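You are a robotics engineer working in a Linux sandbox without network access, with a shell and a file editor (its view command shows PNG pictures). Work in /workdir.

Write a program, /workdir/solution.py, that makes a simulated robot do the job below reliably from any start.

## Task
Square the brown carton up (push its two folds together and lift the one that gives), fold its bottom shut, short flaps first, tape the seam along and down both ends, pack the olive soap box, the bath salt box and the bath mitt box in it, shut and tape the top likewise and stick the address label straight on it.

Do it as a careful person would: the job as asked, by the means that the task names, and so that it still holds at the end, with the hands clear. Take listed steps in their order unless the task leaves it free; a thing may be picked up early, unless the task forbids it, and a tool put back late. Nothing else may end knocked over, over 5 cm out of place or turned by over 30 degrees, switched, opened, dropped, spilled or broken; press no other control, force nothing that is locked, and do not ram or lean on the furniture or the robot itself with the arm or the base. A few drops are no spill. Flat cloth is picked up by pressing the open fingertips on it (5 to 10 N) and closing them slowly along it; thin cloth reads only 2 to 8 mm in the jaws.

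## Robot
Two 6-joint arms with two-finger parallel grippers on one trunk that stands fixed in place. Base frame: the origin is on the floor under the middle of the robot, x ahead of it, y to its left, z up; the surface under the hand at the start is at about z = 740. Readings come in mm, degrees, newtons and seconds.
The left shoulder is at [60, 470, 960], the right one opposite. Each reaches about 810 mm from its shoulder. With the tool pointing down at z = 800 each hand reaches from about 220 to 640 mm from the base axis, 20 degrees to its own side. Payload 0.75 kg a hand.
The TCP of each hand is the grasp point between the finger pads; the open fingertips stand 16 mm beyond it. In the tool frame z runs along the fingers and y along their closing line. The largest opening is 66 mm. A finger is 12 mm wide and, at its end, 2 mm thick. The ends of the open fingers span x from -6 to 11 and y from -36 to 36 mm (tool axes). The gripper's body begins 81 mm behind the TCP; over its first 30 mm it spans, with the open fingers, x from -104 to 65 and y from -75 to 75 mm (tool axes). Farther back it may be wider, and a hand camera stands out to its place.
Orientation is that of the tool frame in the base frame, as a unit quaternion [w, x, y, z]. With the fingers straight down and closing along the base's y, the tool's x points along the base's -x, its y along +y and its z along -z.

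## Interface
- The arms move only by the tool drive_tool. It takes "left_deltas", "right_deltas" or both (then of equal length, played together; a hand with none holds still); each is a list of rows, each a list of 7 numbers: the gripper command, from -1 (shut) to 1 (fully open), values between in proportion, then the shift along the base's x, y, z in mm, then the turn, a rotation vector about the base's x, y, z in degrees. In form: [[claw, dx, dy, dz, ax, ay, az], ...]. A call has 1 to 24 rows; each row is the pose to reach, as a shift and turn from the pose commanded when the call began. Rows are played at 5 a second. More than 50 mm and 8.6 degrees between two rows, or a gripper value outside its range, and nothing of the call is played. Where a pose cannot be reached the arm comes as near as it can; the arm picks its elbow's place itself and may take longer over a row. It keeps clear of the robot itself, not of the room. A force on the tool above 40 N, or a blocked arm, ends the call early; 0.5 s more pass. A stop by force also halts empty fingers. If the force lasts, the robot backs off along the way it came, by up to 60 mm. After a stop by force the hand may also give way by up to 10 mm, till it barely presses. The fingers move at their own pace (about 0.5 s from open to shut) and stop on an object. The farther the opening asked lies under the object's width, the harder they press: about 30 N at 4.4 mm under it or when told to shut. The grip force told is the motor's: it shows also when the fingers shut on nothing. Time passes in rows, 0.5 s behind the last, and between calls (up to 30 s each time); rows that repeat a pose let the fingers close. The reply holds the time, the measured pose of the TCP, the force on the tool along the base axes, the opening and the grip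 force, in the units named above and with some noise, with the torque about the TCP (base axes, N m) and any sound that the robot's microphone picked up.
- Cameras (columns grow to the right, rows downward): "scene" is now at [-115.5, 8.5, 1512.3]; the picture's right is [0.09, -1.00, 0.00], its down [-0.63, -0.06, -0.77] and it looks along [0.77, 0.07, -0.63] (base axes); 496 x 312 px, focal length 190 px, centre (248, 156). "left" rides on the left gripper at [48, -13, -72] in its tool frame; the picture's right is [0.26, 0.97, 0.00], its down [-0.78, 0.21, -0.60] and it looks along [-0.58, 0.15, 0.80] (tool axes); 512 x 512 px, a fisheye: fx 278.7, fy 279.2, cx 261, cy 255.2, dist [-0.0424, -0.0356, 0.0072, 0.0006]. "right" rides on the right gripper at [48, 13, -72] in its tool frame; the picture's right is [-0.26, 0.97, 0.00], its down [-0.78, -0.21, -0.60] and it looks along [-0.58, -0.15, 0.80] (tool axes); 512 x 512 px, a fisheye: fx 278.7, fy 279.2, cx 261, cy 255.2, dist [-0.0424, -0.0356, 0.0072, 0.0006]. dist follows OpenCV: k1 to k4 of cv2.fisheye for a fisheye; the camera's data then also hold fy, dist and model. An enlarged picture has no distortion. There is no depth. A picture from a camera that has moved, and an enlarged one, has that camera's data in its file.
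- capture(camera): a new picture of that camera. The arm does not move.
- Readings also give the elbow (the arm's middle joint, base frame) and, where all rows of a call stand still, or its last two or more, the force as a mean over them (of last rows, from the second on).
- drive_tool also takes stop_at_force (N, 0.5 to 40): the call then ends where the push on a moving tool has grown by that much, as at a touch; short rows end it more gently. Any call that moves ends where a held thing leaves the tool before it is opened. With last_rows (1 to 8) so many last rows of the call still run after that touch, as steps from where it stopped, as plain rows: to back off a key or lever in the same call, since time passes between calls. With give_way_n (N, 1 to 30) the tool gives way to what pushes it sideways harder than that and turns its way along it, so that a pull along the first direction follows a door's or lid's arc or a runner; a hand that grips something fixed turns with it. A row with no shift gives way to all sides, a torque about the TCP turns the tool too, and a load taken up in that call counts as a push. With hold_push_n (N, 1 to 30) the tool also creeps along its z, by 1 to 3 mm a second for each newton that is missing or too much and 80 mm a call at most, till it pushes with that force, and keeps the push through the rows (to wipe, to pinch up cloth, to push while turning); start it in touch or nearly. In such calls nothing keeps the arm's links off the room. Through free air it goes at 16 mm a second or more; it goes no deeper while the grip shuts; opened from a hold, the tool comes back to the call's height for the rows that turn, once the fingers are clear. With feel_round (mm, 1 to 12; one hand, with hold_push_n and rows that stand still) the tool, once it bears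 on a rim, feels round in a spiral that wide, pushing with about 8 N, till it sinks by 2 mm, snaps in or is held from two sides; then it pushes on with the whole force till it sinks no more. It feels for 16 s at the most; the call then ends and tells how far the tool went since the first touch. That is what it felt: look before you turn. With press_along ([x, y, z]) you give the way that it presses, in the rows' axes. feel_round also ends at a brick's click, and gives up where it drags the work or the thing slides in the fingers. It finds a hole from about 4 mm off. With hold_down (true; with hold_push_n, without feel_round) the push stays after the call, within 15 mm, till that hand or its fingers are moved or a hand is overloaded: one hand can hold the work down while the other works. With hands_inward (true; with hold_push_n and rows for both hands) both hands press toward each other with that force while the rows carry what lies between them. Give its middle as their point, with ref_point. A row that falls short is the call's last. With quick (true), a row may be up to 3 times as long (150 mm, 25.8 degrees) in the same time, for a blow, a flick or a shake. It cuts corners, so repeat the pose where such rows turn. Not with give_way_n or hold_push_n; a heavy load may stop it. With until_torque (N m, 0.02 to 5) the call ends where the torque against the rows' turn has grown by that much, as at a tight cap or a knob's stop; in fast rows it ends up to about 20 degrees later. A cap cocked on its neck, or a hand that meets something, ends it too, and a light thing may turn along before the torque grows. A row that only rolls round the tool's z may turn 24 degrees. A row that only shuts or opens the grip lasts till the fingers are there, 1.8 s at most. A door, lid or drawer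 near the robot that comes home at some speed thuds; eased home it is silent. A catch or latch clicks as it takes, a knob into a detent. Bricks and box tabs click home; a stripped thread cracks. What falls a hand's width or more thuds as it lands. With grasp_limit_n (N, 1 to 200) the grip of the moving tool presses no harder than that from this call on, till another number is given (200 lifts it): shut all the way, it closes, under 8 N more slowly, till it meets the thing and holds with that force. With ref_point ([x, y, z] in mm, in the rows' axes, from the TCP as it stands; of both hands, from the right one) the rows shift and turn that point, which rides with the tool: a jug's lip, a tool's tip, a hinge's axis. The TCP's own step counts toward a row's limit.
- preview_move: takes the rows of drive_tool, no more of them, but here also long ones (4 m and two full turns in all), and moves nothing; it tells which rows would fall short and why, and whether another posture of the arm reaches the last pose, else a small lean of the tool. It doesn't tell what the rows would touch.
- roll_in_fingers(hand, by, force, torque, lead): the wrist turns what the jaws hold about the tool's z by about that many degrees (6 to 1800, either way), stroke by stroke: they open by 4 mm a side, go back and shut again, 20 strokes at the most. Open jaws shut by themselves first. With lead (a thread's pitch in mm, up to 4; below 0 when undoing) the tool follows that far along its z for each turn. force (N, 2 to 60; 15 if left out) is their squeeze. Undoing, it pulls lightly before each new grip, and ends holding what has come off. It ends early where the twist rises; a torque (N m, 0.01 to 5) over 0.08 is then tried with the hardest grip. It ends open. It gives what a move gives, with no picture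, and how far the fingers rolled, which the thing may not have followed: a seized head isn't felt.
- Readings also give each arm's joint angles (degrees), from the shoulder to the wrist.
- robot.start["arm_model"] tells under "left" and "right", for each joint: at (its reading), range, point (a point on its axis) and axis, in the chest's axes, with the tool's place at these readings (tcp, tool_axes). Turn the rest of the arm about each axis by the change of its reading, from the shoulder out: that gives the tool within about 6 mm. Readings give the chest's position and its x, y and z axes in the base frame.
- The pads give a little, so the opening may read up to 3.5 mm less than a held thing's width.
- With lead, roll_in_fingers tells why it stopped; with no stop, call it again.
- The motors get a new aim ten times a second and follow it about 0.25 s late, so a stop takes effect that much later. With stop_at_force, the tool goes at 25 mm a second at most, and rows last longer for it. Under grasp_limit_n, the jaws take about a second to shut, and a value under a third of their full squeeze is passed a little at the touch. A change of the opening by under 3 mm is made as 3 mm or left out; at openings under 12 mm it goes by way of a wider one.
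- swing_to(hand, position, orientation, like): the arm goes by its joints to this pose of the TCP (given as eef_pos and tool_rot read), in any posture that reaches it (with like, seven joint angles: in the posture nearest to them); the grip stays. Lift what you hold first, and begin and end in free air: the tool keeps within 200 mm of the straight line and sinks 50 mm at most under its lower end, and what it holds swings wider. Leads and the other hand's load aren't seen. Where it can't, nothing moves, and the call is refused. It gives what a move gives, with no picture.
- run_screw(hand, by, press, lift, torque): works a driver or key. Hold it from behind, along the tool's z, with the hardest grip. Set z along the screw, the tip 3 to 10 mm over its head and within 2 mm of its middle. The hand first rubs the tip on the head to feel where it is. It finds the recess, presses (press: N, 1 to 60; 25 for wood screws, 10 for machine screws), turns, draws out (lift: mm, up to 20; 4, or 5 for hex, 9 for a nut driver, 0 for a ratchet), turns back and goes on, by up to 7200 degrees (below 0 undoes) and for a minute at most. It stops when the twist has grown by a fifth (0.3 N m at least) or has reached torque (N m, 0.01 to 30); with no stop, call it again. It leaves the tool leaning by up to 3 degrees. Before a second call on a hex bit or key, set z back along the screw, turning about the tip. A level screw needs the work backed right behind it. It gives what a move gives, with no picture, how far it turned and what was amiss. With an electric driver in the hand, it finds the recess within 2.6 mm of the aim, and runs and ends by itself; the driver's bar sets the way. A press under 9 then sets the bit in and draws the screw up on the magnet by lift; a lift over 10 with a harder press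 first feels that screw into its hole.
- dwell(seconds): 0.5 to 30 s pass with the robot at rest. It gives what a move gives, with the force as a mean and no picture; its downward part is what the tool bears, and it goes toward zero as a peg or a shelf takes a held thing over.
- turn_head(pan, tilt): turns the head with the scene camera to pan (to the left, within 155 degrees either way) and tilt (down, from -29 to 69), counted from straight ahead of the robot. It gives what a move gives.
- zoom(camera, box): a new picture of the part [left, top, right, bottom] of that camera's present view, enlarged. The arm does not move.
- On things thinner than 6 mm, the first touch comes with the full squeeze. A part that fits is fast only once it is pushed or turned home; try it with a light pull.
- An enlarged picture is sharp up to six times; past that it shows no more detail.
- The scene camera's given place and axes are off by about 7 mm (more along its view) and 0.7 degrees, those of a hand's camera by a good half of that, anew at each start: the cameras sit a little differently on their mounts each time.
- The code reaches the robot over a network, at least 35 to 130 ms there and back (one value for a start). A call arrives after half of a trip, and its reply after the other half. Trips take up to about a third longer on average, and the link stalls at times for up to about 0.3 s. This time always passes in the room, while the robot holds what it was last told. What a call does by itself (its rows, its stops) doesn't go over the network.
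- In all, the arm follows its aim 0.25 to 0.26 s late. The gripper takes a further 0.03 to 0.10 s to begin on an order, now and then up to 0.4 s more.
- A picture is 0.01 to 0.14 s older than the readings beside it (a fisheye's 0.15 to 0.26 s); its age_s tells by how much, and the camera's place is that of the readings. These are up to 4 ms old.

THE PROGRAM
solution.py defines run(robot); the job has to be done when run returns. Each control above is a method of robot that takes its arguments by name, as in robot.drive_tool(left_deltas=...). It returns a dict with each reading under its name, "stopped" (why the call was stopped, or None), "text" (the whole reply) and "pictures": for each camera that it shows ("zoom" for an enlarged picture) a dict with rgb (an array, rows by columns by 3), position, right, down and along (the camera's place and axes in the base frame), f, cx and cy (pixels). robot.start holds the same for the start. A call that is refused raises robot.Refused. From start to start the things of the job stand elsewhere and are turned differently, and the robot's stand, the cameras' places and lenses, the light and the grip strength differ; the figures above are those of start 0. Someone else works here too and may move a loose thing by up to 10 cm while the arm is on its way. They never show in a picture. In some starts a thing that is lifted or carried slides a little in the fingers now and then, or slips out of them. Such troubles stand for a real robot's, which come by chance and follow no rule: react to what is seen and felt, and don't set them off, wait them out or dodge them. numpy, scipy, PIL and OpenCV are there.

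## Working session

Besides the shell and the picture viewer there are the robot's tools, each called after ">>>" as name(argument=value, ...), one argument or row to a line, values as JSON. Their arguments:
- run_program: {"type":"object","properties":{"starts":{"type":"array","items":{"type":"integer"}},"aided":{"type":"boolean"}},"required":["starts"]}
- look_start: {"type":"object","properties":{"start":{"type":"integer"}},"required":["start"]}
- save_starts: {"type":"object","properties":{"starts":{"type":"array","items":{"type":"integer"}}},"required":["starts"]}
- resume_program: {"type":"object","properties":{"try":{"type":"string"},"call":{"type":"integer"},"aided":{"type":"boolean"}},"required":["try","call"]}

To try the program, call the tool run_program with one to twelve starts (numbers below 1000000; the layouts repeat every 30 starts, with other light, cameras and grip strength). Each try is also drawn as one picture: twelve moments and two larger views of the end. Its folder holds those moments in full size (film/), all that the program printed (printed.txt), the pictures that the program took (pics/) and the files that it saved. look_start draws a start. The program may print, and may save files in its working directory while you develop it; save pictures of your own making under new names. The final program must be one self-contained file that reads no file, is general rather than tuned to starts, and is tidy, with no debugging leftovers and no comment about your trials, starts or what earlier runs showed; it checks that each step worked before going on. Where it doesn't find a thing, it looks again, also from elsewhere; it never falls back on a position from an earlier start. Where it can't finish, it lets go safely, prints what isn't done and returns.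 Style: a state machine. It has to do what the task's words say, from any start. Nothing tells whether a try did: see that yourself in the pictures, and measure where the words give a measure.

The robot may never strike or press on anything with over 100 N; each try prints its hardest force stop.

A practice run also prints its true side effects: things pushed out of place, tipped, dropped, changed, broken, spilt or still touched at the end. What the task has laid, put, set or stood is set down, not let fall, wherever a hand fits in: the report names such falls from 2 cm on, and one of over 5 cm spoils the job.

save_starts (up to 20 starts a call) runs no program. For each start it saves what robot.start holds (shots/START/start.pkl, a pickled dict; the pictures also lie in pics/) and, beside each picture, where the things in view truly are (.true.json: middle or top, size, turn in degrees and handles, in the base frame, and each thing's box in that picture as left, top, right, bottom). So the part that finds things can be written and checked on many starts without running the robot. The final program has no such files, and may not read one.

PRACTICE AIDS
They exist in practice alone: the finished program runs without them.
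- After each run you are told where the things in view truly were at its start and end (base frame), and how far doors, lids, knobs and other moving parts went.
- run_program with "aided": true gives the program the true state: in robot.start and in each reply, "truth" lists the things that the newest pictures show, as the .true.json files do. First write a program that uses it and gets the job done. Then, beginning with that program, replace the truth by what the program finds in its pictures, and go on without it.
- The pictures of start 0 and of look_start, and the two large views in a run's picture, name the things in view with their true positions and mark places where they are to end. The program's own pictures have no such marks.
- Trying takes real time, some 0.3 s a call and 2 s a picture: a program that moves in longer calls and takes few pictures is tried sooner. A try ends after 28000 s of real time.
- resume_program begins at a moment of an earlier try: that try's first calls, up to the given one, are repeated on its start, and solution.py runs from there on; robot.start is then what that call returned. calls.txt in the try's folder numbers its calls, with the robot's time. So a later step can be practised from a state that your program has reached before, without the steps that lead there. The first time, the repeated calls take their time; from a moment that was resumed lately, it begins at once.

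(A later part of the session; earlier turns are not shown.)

View /workdir/runs/106_start90126/film.png

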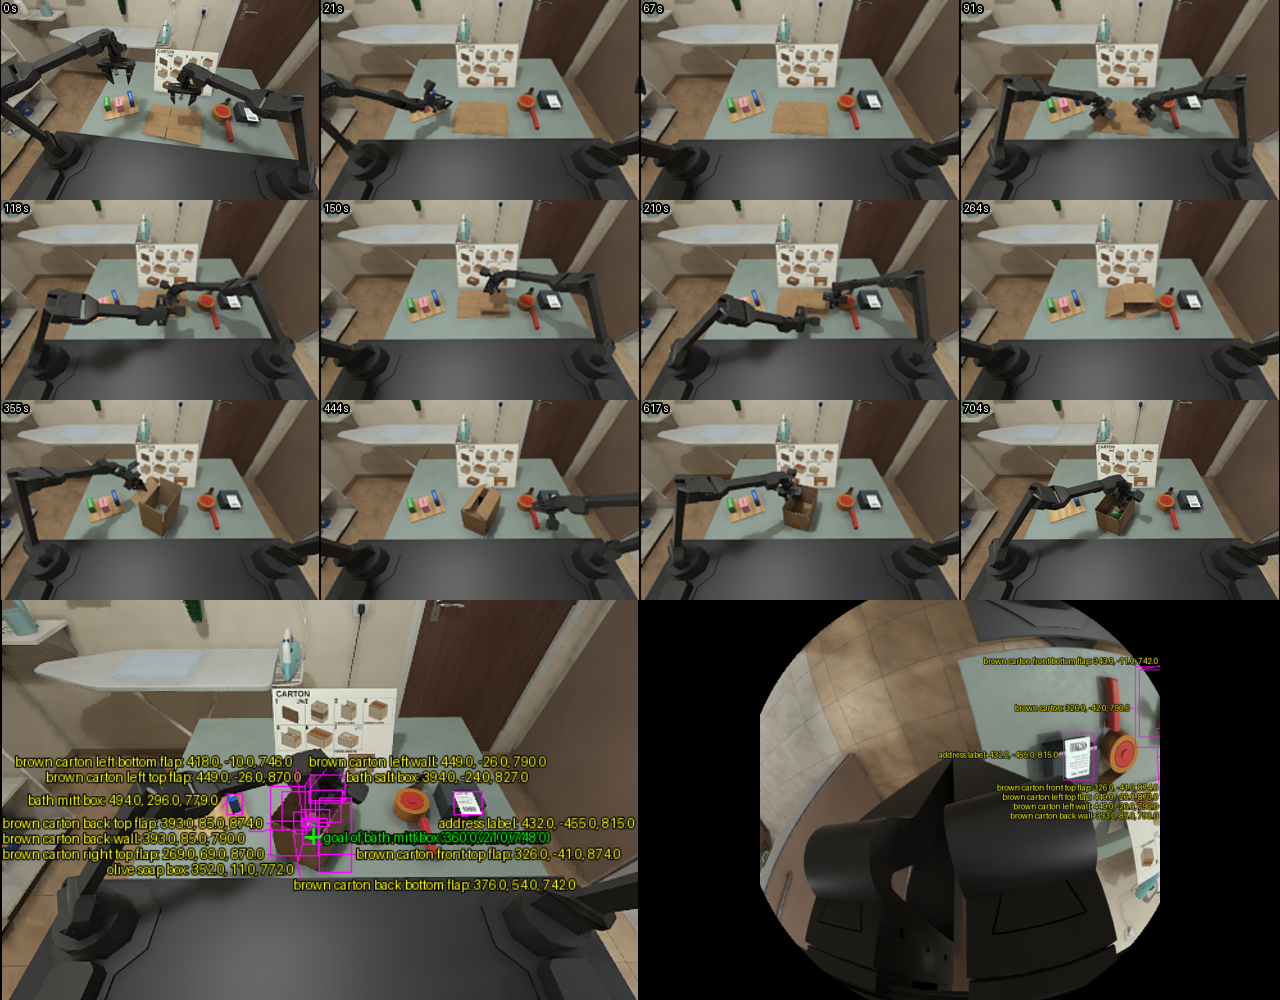

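View /workdir/runs/106_start839212/film.png

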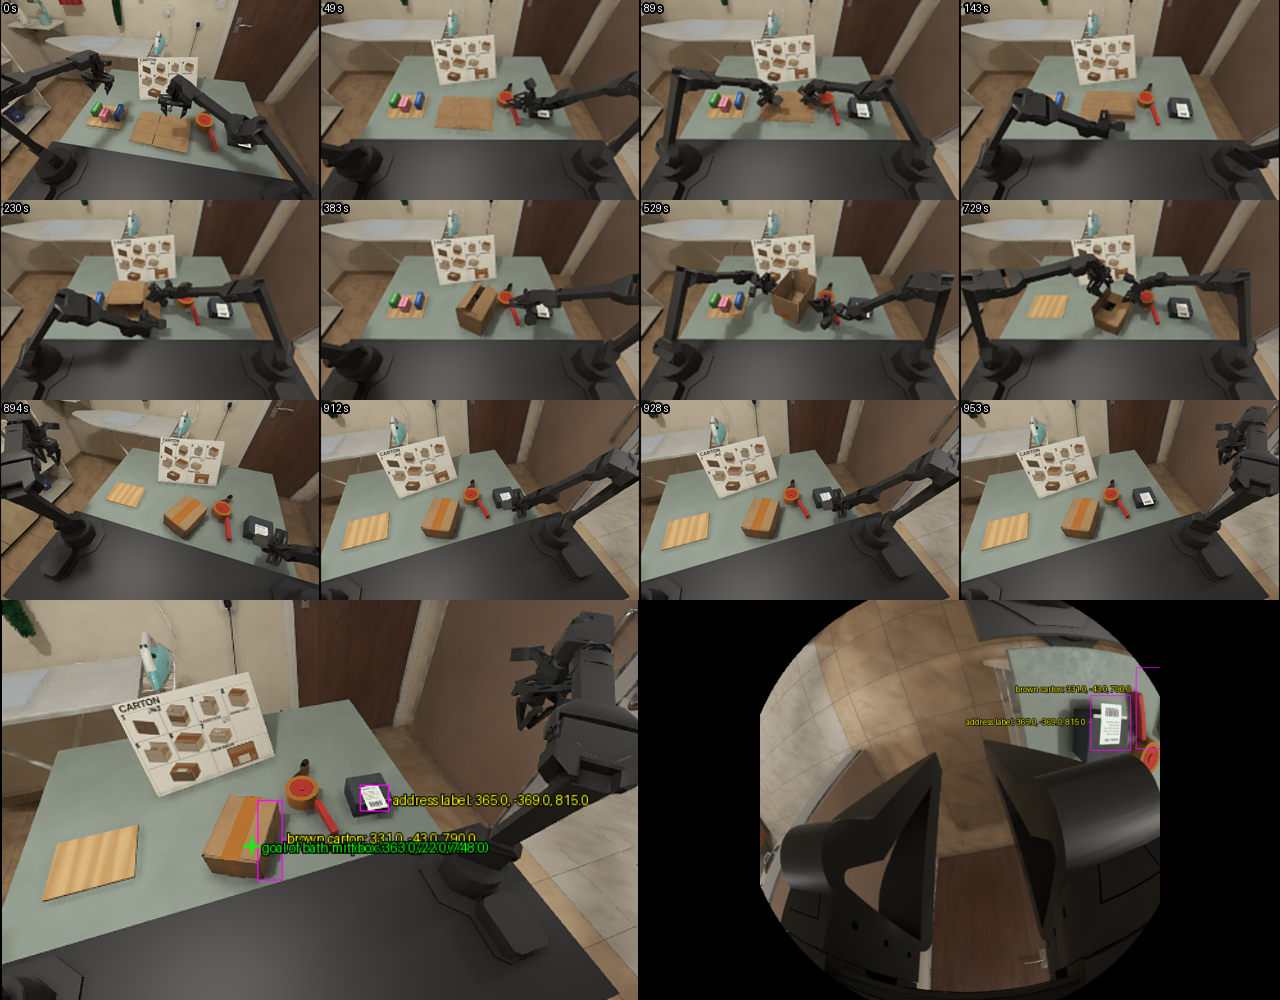

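```bash
cd /workdir && cp -r src v/src_105 && sed -n 60,513p src/a_base.py
```

```text
def turn_by(rotvec):
    return Rotation.from_rotvec(rotvec, degrees=True).as_matrix()


def turn(axis, angle):
    return turn_by(unit(axis) * angle)


def turn_between(start, end):
    return Rotation.from_matrix(end @ start.T).as_rotvec(degrees=True)


def tool(azimuth, tilt, roll=0.0):
    """Fingers down, their tips swung out by tilt toward azimuth, rolled about themselves."""
    return turn(EZ, azimuth) @ turn(EY, 180 - tilt) @ turn(EZ, roll)


def tool_along(fingers, closing):
    z = unit(fingers)
    y = unit(closing - z * (z @ closing))
    return np.column_stack([np.cross(y, z), y, z])


def tool_leaning(direction, lean, sideways=0.0, closing=None):
    """Fingers down, their tips swung by lean along direction and by sideways to the left of it."""
    left = np.cross(EZ, direction)
    fingers = (sin(lean) * direction - cos(lean) * EZ) * cos(sideways) + sin(sideways) * left
    return tool_along(fingers, direction * cos(lean) + EZ * sin(lean) if closing is None else closing)


def rolled(rot, angle):
    return rot @ turn(EZ, angle)


def wrench(force, lever=(0, 0, 0)):
    return np.concatenate([force, np.cross(lever, force)])


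# ---------------------------------------------------------------- arms

TABLE = 740.0
TIP = 16.0
OPENING = 66.0
SHUT, OPEN = -1.0, 1.0
UPPER_ARM, FOREARM, ELBOW_OFFSET = 305.9, 300.0, 11.31
PAD_MIDDLE = vec(3.3, 0, 0)
HAND = vec(0, 0, 199.7) + PAD_MIDDLE
JOINT_LOW, JOINT_HIGH = vec(-175, -102, 14, -172, -103, -172), vec(175, 69, 176, 172, 124, 172)
JOINT_STIFFNESS = vec(55, 265, 227, 25, 110, 10) * math.radians(1) * 1000
JOINT_STEP = vec(7, 7, 10, 14, 10, 16)
EASY_BEND, LEAST_BEND = 54.0, 36.0
MAX_ROWS = 24
NO_LOAD = np.zeros(6)
TRUNK_EDGE_X, TRUNK_EDGE_Z = 167.0, 825.0
HAND_BALLS = np.array([(0, 40, -72, 55), (0, -40, -72, 55), (-91, 0, -108, 39), (0, 0, -152, 58), (0, 0, -195, 44)])
HAND_CORNERS = np.array([(x, side * y, z) for x, y in ((-104, 22), (-28, 66), (28, 66), (65, 26))
                         for side in (-1, 1) for z in (-81, -100, -120)])


def hand_balls(aim):
    return aim.pos + (HAND_BALLS[:, :3] - PAD_MIDDLE) @ aim.rot.T


def trunk_gap(aim):
    beyond = np.maximum(hand_balls(aim)[:, [0, 2]] - (TRUNK_EDGE_X, TRUNK_EDGE_Z), 0)
    return np.min(np.hypot(*beyond.T) - HAND_BALLS[:, 3])


def hand_gap(one, other):
    distances = np.linalg.norm(hand_balls(one)[:, None] - hand_balls(other), axis=2)
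    return np.min(distances - HAND_BALLS[:, 3:] - HAND_BALLS[:, 3])


def jaws(width):
    return float(np.clip(2 * width / OPENING - 1, SHUT, OPEN))


@dataclass
class Aim:
    """A waypoint: TCP pose, grip and the wrench that the hand exerts. None keeps the last value."""
    pos: np.ndarray = None
    rot: np.ndarray = None
    grip: float = None
    load: np.ndarray = None

    def after(self, last):
        pairs = zip(vars(self).values(), vars(last).values())
        return Aim(*(old if new is None else new for new, old in pairs))

    def toward(self, other, share):
        return Aim(self.pos + share * (other.pos - self.pos),
                   turn_by(share * turn_between(self.rot, other.rot)) @ self.rot,
                   other.grip, self.load + share * (other.load - self.load))


def filled_in(aims, last):
    """The aims, with more between those that lie far apart."""
    for i, aim in enumerate(aims):
        aim = aim.after(last)
        count = math.ceil(max(norm(aim.pos - last.pos) / 50, norm(turn_between(last.rot, aim.rot)) / 15)) if i else 1
        yield from (last.toward(aim, j / count) for j in range(1, count))
        yield (last := aim)


def tip_at(point, rot, force=(0, 0, 0), grip=None):
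    """Aim that puts the fingertips at point, where they exert force."""
    lever = TIP * rot[:, 2]
    return Aim(point - lever, rot, grip, wrench(np.asarray(force, float), lever))


class Arm:
    """Kinematics of one arm, and the commands that make up for its sag, friction and softness.

    Poses and joint angles are the true ones, which lie by offset off those that the robot reads.
    """

    def __init__(self, side):
        self.side = side
        self.sign = 1 if side == RIGHT else -1
        self.shoulder = vec(60, -470 * self.sign, 960)
        self.pos = self.rot = self.joints = self.width = self.reading = None
        self.aim = self.planned = self.commanded = self.sent = None
        self.offset, self.drag, self.trim = np.zeros((3, 6))
        self.trunk_due = 6.0

    def read(self, reply):
        w, x, y, z = reply[self.side + "_tool_rot"]
        self.reading = (np.array(reply[self.side + "_eef_pos"], float), Rotation.from_quat([x, y, z, w]).as_matrix(),
                        np.delete(np.array(reply[self.side + "_joint angles"], float), 2))
        self.width = reply[self.side + "_width"]
        self.pos, self.rot, self.joints = self.true_state(self.reading, self.offset)

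    def true_state(self, reading, offset):
        pos, rot, q = reading
        (read_pos, read_rot), (true_pos, true_rot) = self.chain(q)[:2], self.chain(q + offset)[:2]
        return pos + rot @ PAD_MIDDLE + true_pos - read_pos, true_rot @ read_rot.T @ rot, q + offset

    def as_read(self, q):
        return Aim(*self.chain(q - self.offset)[:2])

    def as_sent(self, q):
        read = self.as_read(q)
        return read.pos - read.rot @ PAD_MIDDLE, read.rot

    def nearest_press(self, rot, force):
        """Least x at which the trunk lets the fingertips come down on the table and press there."""
        return next((x for x in range(340, 380, 3)
                     if self.least_bend([tip_at(vec(x - 24, -20, TABLE + 22), rot), tip_at(vec(x, -20, TABLE), rot, -force * EZ)])), 380)

    def adopt_reading(self, grip):
        self.aim = Aim(self.pos, self.rot, grip, NO_LOAD)
        self.planned = self.commanded = self.joints
        self.sent = self.reading[:2]

    def set_offset(self, offset):
        change, self.offset = offset - self.offset, offset
        self.planned, self.commanded = self.planned + change, self.commanded + change
        self.aim = Aim(*self.chain(self.planned)[:2]).after(self.aim)
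        self.pos, self.rot, self.joints = self.true_state(self.reading, offset)

    @property
    def tip(self):
        return self.pos + TIP * self.rot[:, 2]

    @property
    def lag(self):
        return self.aim.pos - self.pos

    def chain(self, q):
        """TCP position and rotation, and each joint's axis and a point on it."""
        base = turn(EZ, self.sign * q[0])
        out, across = base[:, 0], base[:, 1]
        rise, pitch = 90 - ELBOW_OFFSET - q[1], 90 - q[1] - q[2]
        elbow = self.shoulder + UPPER_ARM * (out * cos(rise) + EZ * sin(rise))
        forearm = base @ turn(EY, -pitch) @ turn(EX, self.sign * q[3])
        wrist = elbow + FOREARM * forearm[:, 0]
        rot = forearm @ turn(EY, q[4] + 90) @ turn(EZ, self.sign * q[5])
        axes = np.array([self.sign * EZ, across, across, self.sign * forearm[:, 0], forearm[:, 1],
                         self.sign * rot[:, 2]])
        points = np.array([self.shoulder, self.shoulder, elbow, wrist, wrist, wrist])
        return wrist + rot @ HAND, rot, axes, points

    def solve(self, pos, rot, near=None, flex_sign=1):
        """Joint angles for a pose, or None; the wrist is bent as it is in near, or else by flex_sign."""
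        reach = pos - rot @ HAND - self.shoulder
        span = norm(reach)
        if not 60 < span < UPPER_ARM + FOREARM - 1:
            return None
        lift = math.acos((UPPER_ARM ** 2 + span ** 2 - FOREARM ** 2) / (2 * UPPER_ARM * span))
        bend = math.acos((UPPER_ARM ** 2 + FOREARM ** 2 - span ** 2) / (2 * UPPER_ARM * FOREARM))
        rise = math.degrees(math.asin(reach[2] / span) + lift)
        pitch = rise - 180 + math.degrees(bend)
        local = (turn(EZ, bearing(reach)) @ turn(EY, -pitch)).T @ rot
        options = []
        for side in (flex_sign, -flex_sign):
            flex = side * math.degrees(math.acos(np.clip(local[0, 2], -1, 1)))
            twist = math.degrees(math.atan2(side * local[1, 2], -side * local[2, 2]))
            roll = bearing(((turn(EX, twist) @ turn(EY, flex + 90)).T @ local)[:, 0])
            options.append(vec(self.sign * bearing(reach), 90 - ELBOW_OFFSET - rise,
                               rise + ELBOW_OFFSET - pitch, self.sign * twist, flex, self.sign * roll))
        q = options[0] if near is None else min(options, key=lambda o: abs(wrap(o[3] - near[3])))
        return q if np.all((JOINT_LOW < q - self.offset) & (q - self.offset < JOINT_HIGH)) else None

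    def bend(self, aim):
        q = self.solve(aim.pos, aim.rot, self.planned)
        return 0.0 if q is None else q[2]

    def least_bend(self, aims, flex_sign=1, beside=None):
        """How far the elbow stays bent along aims; 0 if they cannot be followed, or not beside (other arm, its joint angles).

        The robot keeps its hands off itself by its readings, so there has to be room by these as well as in truth.
        """
        others = [(Aim(*beside[0].chain(beside[1])[:2]), beside[0].as_read(beside[1]))] if beside else []
        near, least = None, 180.0
        for aim in filled_in(aims, self.aim):
            q = self.solve(aim.pos, aim.rot, near, flex_sign)
            if q is None or (near is not None and (np.abs(q - near).max() > 60 or q[4] * near[4] < 0)):
                return 0.0
            read, angles = self.as_read(q), q - self.offset
            if min(abs(q[4]), abs(angles[4])) < 7 or max(abs(angles[[3, 5]])) > 167:
                return 0.0
            if min(trunk_gap(aim) + 4, trunk_gap(self.as_read(q + self.yielding(q, aim.load)))) < self.trunk_due or any(
                    min(hand_gap(aim, other) + 8, hand_gap(read, other_read)) < 4 for other, other_read in others):
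                return 0.0
            near, least = q, min(least, q[2])
        return least

    def joint_line(self, q):
        """Aims along the joints' straight way to q; None if that straightens the wrist, dips or nears the trunk."""
        line = [Aim(*self.chain(joints)[:2]) for joints in np.linspace(self.joints, q, math.ceil(np.abs(q - self.joints).max() / 8) + 2)]
        lowest = min(line[0].pos[2], line[-1].pos[2]) - 25
        if q[4] * self.joints[4] > 0 and all(aim.pos[2] > lowest and trunk_gap(aim) > 15 for aim in line[1:-1]):
            return line[1:]

    def halfway(self, aim, q):
        """A high pose on the way to aim, with the wrist turned half the way to q, and its joint angles; or None."""
        middle = (self.joints + q) / 2
        pos, rot = self.chain(middle)[:2]
        height = max(self.pos[2], aim.pos[2], pos[2]) + 30
        for spot in ((self.pos + aim.pos) / 2 + 30 * EX, pos):
            via = replace(aim, pos=np.append(spot[:2], height), rot=rot)
            if (joints := self.solve(via.pos, rot, middle)) is not None:
                return via, joints

    def yielding(self, q, load):
        """How far the joints give under a load."""
        pos, _, axes, points = self.chain(q)
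        return (np.cross(axes, pos - points) @ load[:3] + axes @ load[3:]) / JOINT_STIFFNESS

    def sag_and_friction(self, q):
        _, rot, axes, _ = self.chain(q)
        z, x = axes @ np.cross(EZ, rot[:, 2]), axes @ np.cross(EZ, rot[:, 0])
        upper, fore = sin(q[1] + ELBOW_OFFSET), sin(q[1] + q[2])
        sag = vec(0, 0.948 * upper + 0.78 * fore + 0.132 * z[2] - 0.168, 0.228 * fore + 0.138 * z[2] + 0.168,
                  0.468 * z[3] - 0.048 * x[3] - 0.03, 0.14 * z[4] - 0.077 * x[4] - 0.017, -0.17 * x[5] - 0.02)
        friction = vec(0.13, 0.216 + 0.519 * abs(sag[1]), 0.42, 0.15 + 0.19 * abs(sag[3]), 0.23, 0.14)
        return sag, 0.9 * friction

    def advance(self, aim, q=None):
        """Take aim as the next one, and return the joint angles to command for it."""
        q = self.solve(aim.pos, aim.rot, self.planned) if q is None else q
        if q is None:
            raise Trouble(f"the {self.side} arm cannot reach {np.round(aim.pos)}")
        loaded = q + self.yielding(q, aim.load)
        travel = loaded - self.planned - self.yielding(self.planned, self.aim.load)
        self.drag = np.clip(self.drag + travel / 0.08, -1, 1)
        self.aim, self.planned = aim, q
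        sag, friction = self.sag_and_friction(q)
        return loaded - sag + friction * self.drag + self.trim

    def is_one_row(self, start, end):
        start, end = self.as_read(start), self.as_read(end)
        return norm(end.pos - start.pos) < 45 and norm(turn_between(start.rot, end.rot)) < 7.8

    def deltas(self, rows):
        """Rows of joint angles and grip, in the form that drive_tool takes."""
        (pos, rot), poses = self.sent, [self.as_sent(row[:6]) for row in rows]
        return [[float(row[6]), *(p - pos).tolist(), *turn_between(rot, r).tolist()] for row, (p, r) in zip(rows, poses)]

    def correct(self):
        """Learn from where the joints have come to rest."""
        q = self.solve(self.pos, self.rot, self.planned)
        error = self.planned - (self.joints if q is None else q)
        for j in np.flatnonzero(np.abs(error) > 0.05):
            if error[j] * self.drag[j] > 0 and abs(self.drag[j]) > 0.5:
                self.trim[j] += np.clip(error[j], -1.5, 1.5)
            else:
                self.drag[j] = 0.8 * np.sign(error[j])


def sample(track, time):
    index = min(max(math.ceil(time - 1e-9), 1), len(track) - 1)
    share = np.clip(index - time, 0, 1)
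    return np.append(track[index, :6] + share * (track[index - 1, :6] - track[index, :6]), track[index, 6])


def eased(tracks, start, end, care):
    """Times along the arms' tracks for one call. A straight elbow that starts abruptly reads as a blow."""
    times = [start, start]
    while times[-1] < end and len(times) < MAX_ROWS + 2:
        rate = 1 / care
        for arm, track in tracks.items():
            before, here, ahead = (sample(track, t)[:6] for t in (times[-2], times[-1], times[-1] + 1))
            step = np.abs(ahead - here) + 1e-9
            speed = max((here[2] - before[2]) * np.sign(ahead[2] - here[2]), 0)
            top_speed = np.interp(here[2], (45, 60, 75, 100), (1.2, 2.4, 4.5, 10)) / care
            rate = min(rate, min(speed + top_speed / 2, top_speed) / step[2], np.min(JOINT_STEP / step))
        while not all(arm.is_one_row(*(sample(track, t)[:6] for t in (times[-1], times[-1] + rate))) for arm, track in tracks.items()):
            rate *= 0.7
        times.append(min(times[-1] + rate, end))
    return times[2:]


class Rig:
    """Both arms of the robot."""

    def __init__(self, robot):
        self.robot = robot
        self.left, self.right = Arm(LEFT), Arm(RIGHT)
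        self.heard = Counter()
        self.read(robot.start)
        for arm in self.arms:
            arm.adopt_reading(jaws(arm.width))

    @property
    def arms(self):
        return self.left, self.right

    def read(self, reply):
        for arm in self.arms:
            arm.read(reply)
        self.heard.update(re.findall(r"\b(?:rip|snap)\b", reply["text"]))
        return reply

    def wait(self, seconds):
        parts = math.ceil(seconds / 30)
        for _ in range(parts):
            self.read(self.robot.dwell(seconds=seconds / parts))

    def swing(self, arm, aim, flex_sign=1):
        """Through free air, by the joints."""
        aim = replace(aim.after(arm.aim), grip=arm.aim.grip)
        q = arm.solve(aim.pos, aim.rot, flex_sign=flex_sign)
        if q is None:
            raise Trouble(f"the {arm.side} arm cannot reach {np.round(aim.pos)}")
        self.swing_joints(arm, aim, q)

    def swing_joints(self, arm, aim, q, splits=2):
        """A swing for which the robot finds no way is driven row by row if it stays high, or else made in two halves."""
        arm.trim = np.zeros(6)
        arm.commanded = arm.advance(aim, q)
        arm.sent = pos, rot = arm.as_sent(arm.commanded)
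        x, y, z, w = Rotation.from_matrix(rot).as_quat().tolist()
        try:
            stopped = self.read(self.robot.swing_to(hand=arm.side, position=pos.tolist(), orientation=[w, x, y, z],
                                                    like=np.insert(q - arm.offset, 2, 0).tolist()))["stopped"]
        except self.robot.Refused as refusal:
            stopped = str(refusal)
            arm.adopt_reading(aim.grip)
            print("  refused", arm.joints, q)
            if line := arm.joint_line(q):
                return self.go(arm, *line, aim, swivel=7)
            if splits and (halfway := arm.halfway(aim, q)):
                self.swing_joints(arm, *halfway, splits - 1)
                return self.swing_joints(arm, aim, q, splits - 1)
        if stopped:
            self.give_up(stopped)

    def move(self, routes, step=28.0, swivel=6.0, pause=0, **options):
        """Drive the arms along their waypoints together, in rows of at most step and swivel."""
        routes = {arm: route if isinstance(route, list) else [route] for arm, route in routes.items()}
        rows = {arm: [] for arm in routes}
        for i in range(max(map(len, routes.values()))):
            legs = {arm: (arm.aim, route[min(i, len(route) - 1)].after(arm.aim)) for arm, route in routes.items()}
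            count = max(max(norm(b.pos - a.pos) / step, norm(turn_between(a.rot, b.rot)) / swivel,
                            norm(b.load[:3] - a.load[:3]) / 4, 1) for a, b in legs.values())
            count = math.ceil(count - 1e-6)
            for arm, (a, b) in legs.items():
                for j in range(count):
                    rows[arm].append(np.append(arm.advance(a.toward(b, (j + 1) / count)), b.grip))
        self.play({arm: poses + poses[-1:] * pause for arm, poses in rows.items()}, options)

    def play(self, rows, options, care=1):
        """Send rows of joint angles and grip. After a stop by force, go on more gently, twice at most."""
        tracks = {arm: np.array([np.append(arm.commanded, track[0][6]), *track]) for arm, track in rows.items()}
        end, now = len(next(iter(rows.values()))), 0.0
        while now < end:
            times = eased(tracks, now, end, care)
            deltas = {arm.side + "_deltas": arm.deltas([sample(track, t) for t in times]) for arm, track in tracks.items()}
            reply = self.read(self.robot.drive_tool(**deltas, **options))
            forced = re.search(r"row (\d+).*the force on the tool passed", reply["stopped"] or "")
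            if forced and care < 4:
                return self.play(self.remainder(tracks, max(int(times[int(forced[1]) - 1]) - 2, 0)), options, 2 * care)
            for arm in tracks:
                arm.trunk_due += 3 * bool(re.search(arm.side + " hand out of reach.*body", reply["text"]))
            askew = re.search(r"row (\d+): [^;]*; short by [0-2]\.\d mm and [0-5]\.\d degrees", reply["text"])
            if reply["stopped"] or ("out of reach" in reply["text"] and not askew):
                self.give_up(reply["stopped"] or "out of reach")
            now = times[int(askew[1]) - 1 if askew else -1]
            for arm, track in tracks.items():
                arm.commanded = sample(track, now)[:6]
                arm.sent = arm.as_sent(arm.commanded)

    def remainder(self, tracks, first):
        """Rows that lead both arms from where they were stopped back onto their tracks."""
        count, rows = len(next(iter(tracks.values()))) - first, {}
        for arm in self.arms:
            rest = tracks[arm][first:] if arm in tracks else np.tile(np.append(arm.commanded, arm.aim.grip), (count, 1))
            rows[arm] = [*np.linspace(np.append(arm.joints, rest[0, 6]), rest[0], 4)[1:-1], *rest]
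            arm.commanded, arm.sent = arm.joints, arm.reading[:2]
        return rows

    def give_up(self, reason):
        for arm in self.arms:
            arm.adopt_reading(arm.aim.grip)
        raise Trouble(f"a move was stopped ({reason})")

    def go(self, arm, *route, **options):
        self.move({arm: list(route)}, **options)

    def shift(self, arm, offset, **options):
        self.go(arm, Aim(arm.aim.pos + offset), **options)

    def grip(self, arm, grip, **options):
        self.go(arm, Aim(grip=grip), pause=4, **options)

    def settle(self, *arms, tolerance=1.0):
        for rounds in range(4):
            astray = [arm for arm in arms if norm(arm.lag) > tolerance]
            if not astray:
                return
            for arm in astray:
                if norm(arm.lag) < 14:
                    arm.correct()
                elif rounds:
                    self.give_up("something is in the way")
            self.move({arm: Aim() for arm in astray})

    def lower(self, arms, most, step=3.0):
        """Sink till the hands, or what they hold, are borne; tells whether it came to that."""
        for _ in range(math.ceil(most / step)):
            before = [arm.pos[2] for arm in arms]
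            self.move({arm: Aim(arm.aim.pos - step * EZ) for arm in arms}, pause=1)
            if any(z - arm.pos[2] < 0.35 * step and arm.lag[2] < -3.5 for z, arm in zip(before, arms)):
                return True
        return False

    def press(self, arm, force):
        """Push with the fingertips from where they are."""
        self.go(arm, tip_at(arm.pos + TIP * arm.aim.rot[:, 2], arm.aim.rot, force))

    def relax(self, *arms):
        self.move({arm: Aim(load=NO_LOAD) for arm in arms})
```

```bash
cd /workdir && grep -n "    def \|^class \|^def " src/c_job.py | awk -F'def |class ' '{printf "%s%s; ", $1, $2}' | sed 's/  */ /g; s/(self[^)]*)://g' ; echo; sed -n 1,215p src/c_job.py
```

```text
31:choose(arm, routes, beside=None, easy=EASY_BEND, flex_sign=1):; 45:is_parked(arm):; 49:crease_force(bend, radius):; 53:pitched(direction, pitch, bank, away):; 58:between(start, end, share, height=0.0):; 64:Job:; 67: __init__; 78: step; 91: attempt; 95: boxes_left; 98: tick; 104: let_go; 130: recover; 134: give_up; 138: lying_guesses; 142: review_squaring; 151: review_flaps; 168: review_taping; 173: review_turn; 180: review_packing; 190: park; 195: hover; 200: arrive; 204: withdraw; 213: touch_down; 222: stand_back; 228: confirm_carton; 237: calibrate; 250: survey; 257: slide_flat; 283: bend_flap; 300: arc(angle, radius, inward=0.0, onward=0.0):; 321: raise_flap; 328: raise_flap_further; 332: shear; 339: pinning(rot):; 347: overhang(rot):; 362: arc(angle, radius, inward=0.0, onward=0.0):; 370: lift(angle):; 376: braced(route, pin=left.aim.load):; 407: open_carton; 413: carry_by_flap; 420: route(splay, aside):; 424: carried(share, height):; 446: make_room; 455: square; 459: stand_up; 466: place_carton; 481: on_flap; 490: seam; 497: long_flaps; 501: short_flaps; 504: flap_toward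; 507: short_fold; 514: fold_short_flaps; 541: spread_long_flaps; 546: route(flap, lean, sideways):; 550: beside(angle, push, height):; 568: hand_over; 574: holding(lean):; 597: fold_near_flap; 605: pose(angle, sideways, aside, clear=0.0):; 643: fold_far_flap; 650: pose(angle, sideways, shift):; 675: take_gun; 700: tipping; 707: follow_gun; 713: clear_gun; 726: gun_lifted; 731: hold_flaps; 746: roller_at; 757: prying; 761: roller_lag; 764: gun_ready; 768: stick_on_first_wall; 781: tape_first_end; 822: tape_seam; 846: tape_last_end; 853: pushing(height, push):; 875: cut_tape; 883: lay_gun_down; 896: return_gun; 903: check_tape; 917: turn_over; 923: route(inward, spot, swing, roll):; 924: pose(share, height, clear=0.0, force=SQUEEZE, dip=8):; 936: plans():; 954: part(first, last, **options):; 975: over_slot; 981: over_rim; 988: take_box; 1018: set_box_in; 1049: label_place; 1054: label_pin; 1063: take_label; 1068: taking(grasp):; 1075: laying(grasp):; 1079: easiest(route, aside, roll, sign):; 1083: worth(plan):; 1088: works(plan):; 1119: lay_label; 1133: press_label; 1149: smooth_label; 1165: check_label; 1174:run(robot):; 


# ---------------------------------------------------------------- the job

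PARKED = {LEFT: vec(250, 650, 1100), RIGHT: vec(250, -650, 1100)}
# Fingertips, azimuth, tilt and roll of the right hand and the way that its wrist is bent; the left one mirrors them.
SHOWN_POSES = (((390, -260, 940), (70, 30, -10), 1), ((330, -120, 870), (110, 35, 100), 1), ((340, 30, 870), (130, 35, 100), 1),
               ((410, -20, 940), (80, 55, 100), 1), ((340, 20, 870), (130, 45, 180), 1), ((420, -210, 870), (120, 35, -170), 1),
               ((390, -170, 880), (50, 60, 10), 1), ((360, -240, 940), (80, 45, -100), 1), ((420, -250, 940), (60, 60, 180), -1),
               ((420, -150, 870), (120, 20, 160), -1))
TASKS = ("square the carton up", "fold the bottom shut", "tape the bottom", *(f"pack the {kind.name}" for kind in BOXES),
         "fold the top shut", "tape the top", "stick the label on")
END_NAMES = {BOTTOM: "bottom", TOP: "top"}
MOST_TRIES = {"slide_flat": 9, "raise_flap": 8, "fold_short_flaps": 6, "fold_near_flap": 7, "take_gun": 7, "hold_flaps": 7,
              "tape_first_end": 10, "place_carton": 6, "recover": 8, "review_squaring": 8, "review_flaps": 6, "review_taping": 7,
              "give_up": 1}
SPRING_BACK, OVER_SQUARE, LEAST_SQUARE, LEAST_FOLD = 54.0, 138.0, 80.0, 35.0
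CREASE_TORQUE, PIN_FORCE = 240.0, 18.0
TAPE_END, TAPE_PRESS, MOST_PIVOT = 55.0, 8.0, 13.0
# Pressed on a wall, the gun gives toward the far flap by about so much.
WALL_DRIFT = 6.0
# Where its handle pries the jaws apart by these millimetres, the gun has turned by these degrees; for each, its roller runs so far ahead.
PRY_TURN, PRY_RUN = ((0, 4.2, 6), (0, 16, 19)), 15.0
SQUEEZE, SQUEEZE_OFFSET = 6.5, 29.0
GRIP_DEPTH, BOX_SQUEEZE, BOX_WEIGHT = 13.0, 12.0, 1.5
PICK_TILTS = [(3, 0), (12, 0), (20, 0), (10, 8), (20, 8), (30, 0), (30, 8), (10, 16), (20, 16), (30, 16), (40, 8), (20, 24), (35, 24)]
LABEL_PITCHES, LABEL_ASIDES = (33, 42, 25, 50, 58), (18, 10, 25, 5, 0, 32)
CARRY_TILTS = [(3, 0), (8, 5), (12, 10), (16, 15), (20, 20), (26, 25)]


def choose(arm, routes, beside=None, easy=EASY_BEND, flex_sign=1):
    """The first route that the arm follows with ease, or else the one that stretches it least."""
    best, most = None, LEAST_BEND
    for route in routes:
        bend = arm.least_bend(route, flex_sign, beside)
        if bend >= easy:
            return route
        if bend > most:
            best, most = route, bend
    if best is None:
        raise Trouble(f"the work is out of the {arm.side} arm's reach")
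    return best


def is_parked(arm):
    return norm(arm.aim.pos - PARKED[arm.side]) < 30


def crease_force(bend, radius):
    return CREASE_TORQUE / radius * float(np.clip(bend / SPRING_BACK, 0, 1))


def pitched(direction, pitch, bank, away):
    """Fingers down, their tips swung by pitch along direction and by bank to the side that lies toward away."""
    return turn(direction, bank * np.sign(np.cross(EZ, direction) @ away)) @ tool(bearing(direction), pitch)


def between(start, end, share, height=0.0):
    """Turn and new middle of a carton on its way from start to end."""
    return (turn_by(share * turn_between(start.axes, end.axes)),
            start.middle + share * (end.middle - start.middle) + height * EZ)


class Job:
    """The state machine: each state is a method that does one step, checks it and names the next."""

    def __init__(self, robot):
        self.rig = Rig(robot)
        self.left, self.right = self.rig.arms
        self.eye = Eye(self.rig)
        self.carton = self.lane = self.gun = self.held = self.way_back = self.label_grasp = self.label_sign = None
        self.end = BOTTOM
        self.to_do, self.doubtful = list(TASKS), []
        self.roller_trim = np.zeros(3)
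        self.tries = Counter()
        self.state = self.review = "calibrate"

    def step(self):
        state = self.state
        self.tries[state, len(self.to_do)] += 1
        try:
            if self.attempt > MOST_TRIES.get(state, 4):
                self.state = "give_up"
            else:
                self.state = getattr(self, state)()
        except (Trouble, self.rig.robot.Refused) as trouble:
            print(f"{state.replace('_', ' ')}: {trouble}")
            self.state = None if state == "give_up" else "recover"

    @property
    def attempt(self):
        return self.tries[self.state, len(self.to_do)]

    @property
    def boxes_left(self):
        return [kind for kind in BOXES if f"pack the {kind.name}" in self.to_do]

    def tick(self, task):
        if task in self.to_do:
            self.to_do.remove(task)

    # ------------------------------------------------------------ when something goes wrong

    def let_go(self):
        """Put down what is held, and take both hands out of the way."""
        rig, (held, arms) = self.rig, self.held or (None, ())
        if held == "gun" and self.right.width > 10:
            with suppress(Trouble):
                self.clear_gun()
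            self.lay_gun_down()
        elif held == "label":
            rig.grip(self.right, jaws(10))
        elif held == "box" and self.left.width > 10:
            rig.go(self.left, Aim(np.append(self.left.pos[:2], max(self.left.pos[2], self.way_back[0].pos[2]))), *self.way_back, step=14)
            rig.grip(self.left, OPEN, grasp_limit_n=200)
        elif held == "carton":
            if len(arms) > 1 or arms[0].width > 0.8:
                rig.lower(arms, min(arm.tip[2] for arm in arms) - TABLE - 25, step=6)
            rig.move({arm: Aim(grip=jaws(arm.width + 20), load=NO_LOAD) for arm in arms}, pause=4)
        self.held = None
        rig.move({arm: Aim(load=NO_LOAD) for arm in rig.arms}, grasp_limit_n=200)
        for arm in rig.arms:
            if not is_parked(arm):
                for up in (970 - arm.tip[2], 60, 0) * int(arm.tip[2] < 1100):
                    with suppress(Trouble):
                        self.withdraw(arm, 60, max(up, 0))
                        break
        self.park(*rig.arms)

    def recover(self):
        self.let_go()
        return self.review

    def give_up(self):
        print("Not done: " + ", ".join(self.doubtful + self.to_do))
        self.let_go()

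    def lying_guesses(self):
        lying = replace(self.carton, origin=(TABLE + CARD) * EZ, axes=turn(EZ, -90))
        return [replace(lying, shear=shear).moved(self.carton.middle, 0) for shear in (2, 38, 90)]

    def review_squaring(self):
        """Go on from how the carton lies or stands."""
        standing = replace(self.carton, shear=90).standing(self.carton.middle, WORK_HEADING, bottom_up=True)
        self.carton = self.eye.likeliest([*self.lying_guesses(), standing])
        self.carton = self.eye.carton(self.carton, BACK_BOTTOM)
        if self.carton.shear < 10:
            return "slide_flat"
        return "place_carton" if not self.carton.lying else "stand_up" if self.carton.shear > LEAST_SQUARE else "make_room"

    def review_flaps(self):
        """Go on from how far the flaps are folded."""
        near, far = (self.flap_toward(side * self.seam[2]) for side in (-1, 1))
        raised = -40.0 * (far == BACK_BOTTOM)
        guesses = [self.carton.with_flaps({**dict.fromkeys(self.short_flaps, short), near: near_angle, far: far_angle})
                   for short, near_angle, far_angle in ((0, 0, raised), (65, 0, raised), (87, 50, raised), (87, 50, 50), (90, 90, 90))]
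        self.carton = self.eye.likeliest(guesses + self.lying_guesses() * (self.end == BOTTOM), near, far)
        if self.carton.lying:
            self.review = "review_squaring"
            return self.review
        if self.carton.flaps[far] > LEAST_FOLD:
            return "take_gun"
        if self.carton.flaps[near] > LEAST_FOLD:
            return "fold_near_flap"
        self.carton = self.eye.carton(self.carton, *self.short_flaps)
        return "place_carton"

    def review_taping(self):
        """Go on from where the carton stands, be its flaps down or sprung up."""
        self.carton = self.eye.likeliest([self.carton.with_flaps(dict.fromkeys(self.long_flaps, angle)) for angle in (50.0, 90.0)])
        return "take_gun"

    def review_turn(self):
        """Go on from which end of the carton is up."""
        spot, direction = self.carton.middle, bearing(self.seam[1])
        self.carton = self.eye.likeliest([self.carton.standing(spot, direction, bottom_up) for bottom_up in (True, False)])
        self.end = TOP if self.carton.axes[2, 1] > 0 else BOTTOM
        return "place_carton" if self.end == TOP else "turn_over"

    def review_packing(self):
        """Go on from which boxes are in the carton."""
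        self.carton = self.eye.likeliest([self.carton])
        for kind in self.boxes_left:
            if self.eye.shows_inside(self.carton, kind):
                self.tick(f"pack the {kind.name}")
        return "place_carton"

    # ------------------------------------------------------------ moves that several states use

    def park(self, *arms):
        for arm in arms:
            if not is_parked(arm):
                self.rig.swing(arm, Aim(PARKED[arm.side], tool(0, 0), load=NO_LOAD))

    def hover(self, arm, aim, height=110.0):
        """Swing in above aim, as high as the arm reaches."""
        options = [replace(aim, pos=aim.pos + EZ * height * share) for share in (1, 0.8, 0.6, 0.4, 0.2)]
        self.rig.swing(arm, max(options, key=lambda above: min(arm.least_bend([above, aim]), EASY_BEND)))

    def arrive(self, arm, aim, height=110.0):
        self.hover(arm, aim, height)
        self.rig.go(arm, aim)

    def withdraw(self, arm, back, up):
        """Draw the hand back along its fingers and up, less far up where the arm would be stretched."""
        rig = self.rig
        away = arm.aim.pos - back * arm.aim.rot[:, 2]
        homeward = unit((arm.shoulder - away) * (1, 1, 0))
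        rig.go(arm, *choose(arm, ([Aim(arm.aim.pos - 25 * arm.aim.rot[:, 2] + 8 * EZ + inward / 4 * homeward, load=NO_LOAD),
                                   Aim(away + up * EZ + inward * homeward)]
                                  for inward in (0, 15, 30, 45, 60)), flex_sign=1 if arm.planned[4] > 0 else -1), step=14)

    def touch_down(self, arm, point, rot, table=False):
        """Lower the shut fingertips onto a level face at point; returns the height that they read there."""
        self.rig.go(arm, tip_at(point + 9 * EZ, rot), tip_at(point + 5 * EZ, rot))
```

```bash
cd /workdir && sed -n 215,236p src/c_job.py; sed -n 466,506p src/c_job.py; sed -n 973,1118p src/c_job.py
```

```text
        self.rig.go(arm, tip_at(point + 9 * EZ, rot), tip_at(point + 5 * EZ, rot))
        if not self.rig.lower([arm], 21):
            raise Trouble("the fingers found no surface")
        if table and abs(arm.tip[2] - TABLE) < 7:
            self.eye.note_touch(arm, TABLE + 0.5)
        return arm.tip[2]

    def stand_back(self, expected, *flaps):
        """Take the hands out of the view, and see how the carton has come to stand."""
        self.carton = expected
        self.park(*self.rig.arms)
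        self.carton = self.eye.carton(expected, *flaps)

    def confirm_carton(self):
        """Look once more with the hands poised: someone may have moved the carton meanwhile."""
        seen, _ = self.eye.nearest(self.carton)
        if not seen.is_near(self.carton, 12, 6):
            self.carton = seen
            raise Trouble("the carton is not where it was")

    # ------------------------------------------------------------ squaring up

    def place_carton(self):
        """Slide the standing carton by its far flap to where the next step is within reach."""
        packing = self.end == TOP and self.boxes_left
        self.review = "review_packing" if packing else "review_flaps"
        spot, direction = self.lane.packing_place() if self.end == TOP else self.lane.taping_place()
        _, run, across = self.seam
        goal = self.carton.moved(spot, wrap(direction - bearing(run), 180))
        if self.carton.is_near(goal, 10 + 4 * self.attempt, 4 + 2 * self.attempt):
            return "take_box" if packing else "fold_short_flaps"
        self.carry_by_flap(self.flap_toward(across), goal, 2)
        self.stand_back(goal)
        return "place_carton"

    # ------------------------------------------------------------ shutting

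    def on_flap(self, flap, angle, radius, rot, shift):
        """Aim with the shut fingertips on a flap's outside, when it is folded by angle."""
        bent = self.carton.with_flaps({flap: angle})
        hinge, _, out, normal = bent.flap_frame(flap)
        force = crease_force(angle - self.carton.flaps[flap], radius)
        corner = 5 * abs(rot[:, 0] @ normal) + 2 * abs(rot[:, 1] @ normal)
        return tip_at(hinge + radius * out + (CARD + corner) * normal + shift, rot, -force * normal, SHUT)

    @property
    def seam(self):
        """Middle of the shut flaps' outside, the way that the tape runs, and the way across it to the far flap."""
        u = self.carton.axes[:, 0]
        run = u * np.sign(u @ heading(WORK_HEADING))
        return self.carton.middle + (HEIGHT + CARD) / 2 * EZ, run, np.cross(run, EZ)

    @property
    def long_flaps(self):
        return (FRONT, self.end), (BACK, self.end)

    @property
    def short_flaps(self):
        return (LEFT_WALL, self.end), (RIGHT_WALL, self.end)

    def flap_toward(self, direction):
        return max(((wall, self.end) for wall in range(4)), key=lambda flap: self.carton.wall_frame(flap[0])[2] @ direction)

        return "place_carton"

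    def over_slot(self, z, aside, pitch, bank):
        """Aim with the next box above its place in the carton, or aside from that toward the near flap."""
        _, run, across = self.seam
        point = self.carton.middle - self.boxes_left[0].slot * run - aside * across
        return tip_at(np.append(point[:2], z), pitched(-across, pitch, bank, -run), BOX_WEIGHT * EZ)

    def over_rim(self):
        """Aims with the next box beside the carton and above it, at a height that clears the flaps."""
        top, _, across = self.seam
        z = top[2] + FLAP + self.boxes_left[0].size[2] + 5
        high, = choose(self.left, ([self.over_slot(z, 16 - pitch / 2, pitch, bank)] for pitch, bank in CARRY_TILTS))
        return replace(high, pos=high.pos + 150 * across), high

    def take_box(self):
        """Take the next box by its top, so that the hand need not go down between the flaps."""
        rig, left = self.rig, self.left
        box = self.eye.box(self.boxes_left[0])
        length, thickness, _ = box.kind.size
        outward = unit((box.top - left.shoulder) * (1, 1, 0))
        along = heading(box.yaw) * np.sign(heading(box.yaw) @ outward)
        spot = box.top - GRIP_DEPTH * EZ + (length - 55) / 3 * along
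        above, grasp = choose(left, ([tip_at(spot + 45 * EZ, rot, grip=OPEN), tip_at(spot, rot)]
                                     for pitch, bank in PICK_TILTS for rot in [pitched(along, pitch, bank, outward)]))
        beside, _ = self.over_rim()
        self.arrive(left, above, 60)
        if norm(self.eye.box(box.kind).top - box.top) > 9:
            raise Trouble(f"the {box.kind.name} is not where it was")
        rig.go(left, grasp, step=10)
        rig.settle(left, tolerance=2)
        rig.grip(left, SHUT, grasp_limit_n=BOX_SQUEEZE)
        if not thickness - 5 < left.width < thickness + 4:
            rig.grip(left, OPEN)
            raise Trouble(f"the {box.kind.name} is not between the fingers")
        free, lifted = (tip_at(spot + offset, grasp.rot, BOX_WEIGHT * EZ) for offset in (20 * EZ, 85 * EZ - 25 * outward))
        midway = (lifted.pos + beside.pos) / 2 + 25 * EZ
        midway = Aim(midway, tool(bearing(midway - left.shoulder), 20))
        self.held, self.way_back = ("box", [left]), [free, grasp]
        rig.go(left, free, step=8)
        rig.go(left, lifted, step=22)
        self.way_back = [midway, lifted, free, grasp]
        rig.go(left, midway, beside, step=22)
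        return "set_box_in"

    def set_box_in(self):
        rig, left, kind = self.rig, self.left, self.boxes_left[0]
        length, thickness, height = kind.size
        self.carton = self.eye.glimpse(self.carton)
        self.confirm_carton()
        beside, high = self.over_rim()
        aside = 18 + 2 * self.attempt + (100 - length) / 6
        low, = choose(left, ([self.over_slot(self.seam[0][2] + 5, aside, pitch, bank)] for pitch, bank in kind.tilts), easy=50)
        floor = TABLE + 2 * CARD + height - GRIP_DEPTH
        rig.go(left, high, step=22)
        rig.settle(left, tolerance=3)
        self.way_back = [beside, *self.way_back[-4:]]
        rig.go(left, low, step=10, swivel=3)
        rig.settle(left, tolerance=2)
        while left.aim.pos[2] + TIP > floor - 5 and left.lag[2] > -6:
            rig.shift(left, -7 * EZ, step=3.5)
        note_box(self, kind)
        print("  set down", left.tip[2] - floor, left.width)
        if left.tip[2] > floor + 28 or left.width < thickness - 8:
            raise Trouble(f"the {kind.name} has not come to stand in the carton")
        rig.relax(left)
        rig.grip(left, jaws(thickness + 12), grasp_limit_n=200)
        self.held = None
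        rig.go(left, *(replace(aim, load=NO_LOAD) for aim in (low, high, beside)), step=16, swivel=4)
        note_box(self, kind)
        self.tick(f"pack the {kind.name}")
        self.stand_back(self.carton)
        return "place_carton"

    # ------------------------------------------------------------ labelling

    def label_place(self):
        """Where the label belongs: on the near flap, along the seam."""
        top, run, across = self.seam
        return Label(top - (WIDTH / 4 + 1) * across + np.clip(top[0] - 380, -28, 28) * run, -run)

    def label_pin(self, joints):
        """Aims of the left hand above the label's far end and on it, when the right arm has these joint angles."""
        _, run, across = self.seam
        place = self.label_place()
        spot = place.middle + 22 * place.along + 8 * across
        return choose(self.left, ([tip_at(spot + 40 * EZ, rot, grip=jaws(24)), tip_at(spot + 2 * EZ, rot, -6 * EZ)]
                                  for lean in (45, 35, 52, 58, 64) for sideways in (0, -7, -13, 7, -19)
                                  for rot in [tool_leaning(-across, lean, sideways, closing=run)]), beside=(self.right, joints))

    def take_label(self):
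        """Pinch the end that stands out from the feeder and draw the label off."""
        rig, right = self.rig, self.right
        label, place = self.eye.label(), self.label_place()

        def taking(grasp):
            pinch, back = label.pinched(grasp), -label.along
            steep = label.pinched((min(grasp[0] + 22, 65), *grasp[1:])).rot
            return [Aim(pinch.pos + 28 * back + 6 * EZ, pinch.rot, jaws(22), NO_LOAD), Aim(pinch.pos),
                    Aim(pinch.pos + 30 * back + 10 * EZ), Aim(pinch.pos + 72 * back + 45 * EZ),
                    Aim(pinch.pos + 65 * back + 110 * EZ, steep), Aim(pinch.pos + 30 * back + 165 * EZ)]

        def laying(grasp):
            laid = place.pinched(grasp)
            return [replace(laid, pos=laid.pos + 90 * EZ), laid, Aim(laid.pos - 25 * place.along + 8 * EZ)]

        def easiest(route, aside, roll, sign):
            options = [(pitch, aside, roll) for pitch in LABEL_PITCHES]
            return max(((min(right.least_bend(route(grasp), sign), EASY_BEND), grasp, sign) for grasp in options), key=lambda o: o[0])

        def worth(plan):
            """Turning the wrist over on the way with the label counts against a plan."""
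            (bend, _, sign), (bend_laid, _, sign_laid) = plan
            return min(bend, bend_laid) - 12 * (sign != sign_laid)

        def works(plan):
            (bend, _, _), (bend_laid, grasp, sign) = plan
            laid = place.pinched(grasp)
            with suppress(Trouble):
                return min(bend, bend_laid) > LEAST_BEND and self.label_pin(right.solve(laid.pos, laid.rot, flex_sign=sign))

        plans = [plan for aside in LABEL_ASIDES for roll in (90, -90)
                 for plan in itertools.product(*([easiest(route, aside, roll, sign) for sign in (1, -1)] for route in (taking, laying)))]
        plan = next(filter(works, sorted(plans, key=worth, reverse=True)), None)
        if plan is None:
            raise Trouble("the label is out of reach")
        (_, grasp, sign), (_, self.label_grasp, self.label_sign) = plan
        print("  plan", plan)
        before, pinch, *off = taking(grasp)
        rig.swing(right, replace(before, pos=before.pos + 70 * EZ), sign)
        rig.go(right, before)
        rig.settle(right, tolerance=1.5)
        if norm(self.eye.label(least_share=0.4).middle - label.middle) > 8:
            raise Trouble("the label is not where it was")
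        rig.go(right, pinch, step=8)
        rig.settle(right, tolerance=1.5)
        rig.grip(right, SHUT)
        note_label(self)
        rig.go(right, *off[:2], step=6)
        rig.go(right, *off[2:], step=16)
        note_label(self)
        if self.eye.still_shows(label):
            raise Trouble("the label has not come with the fingers")
        self.review = "lay_label"
        return "lay_label"
```

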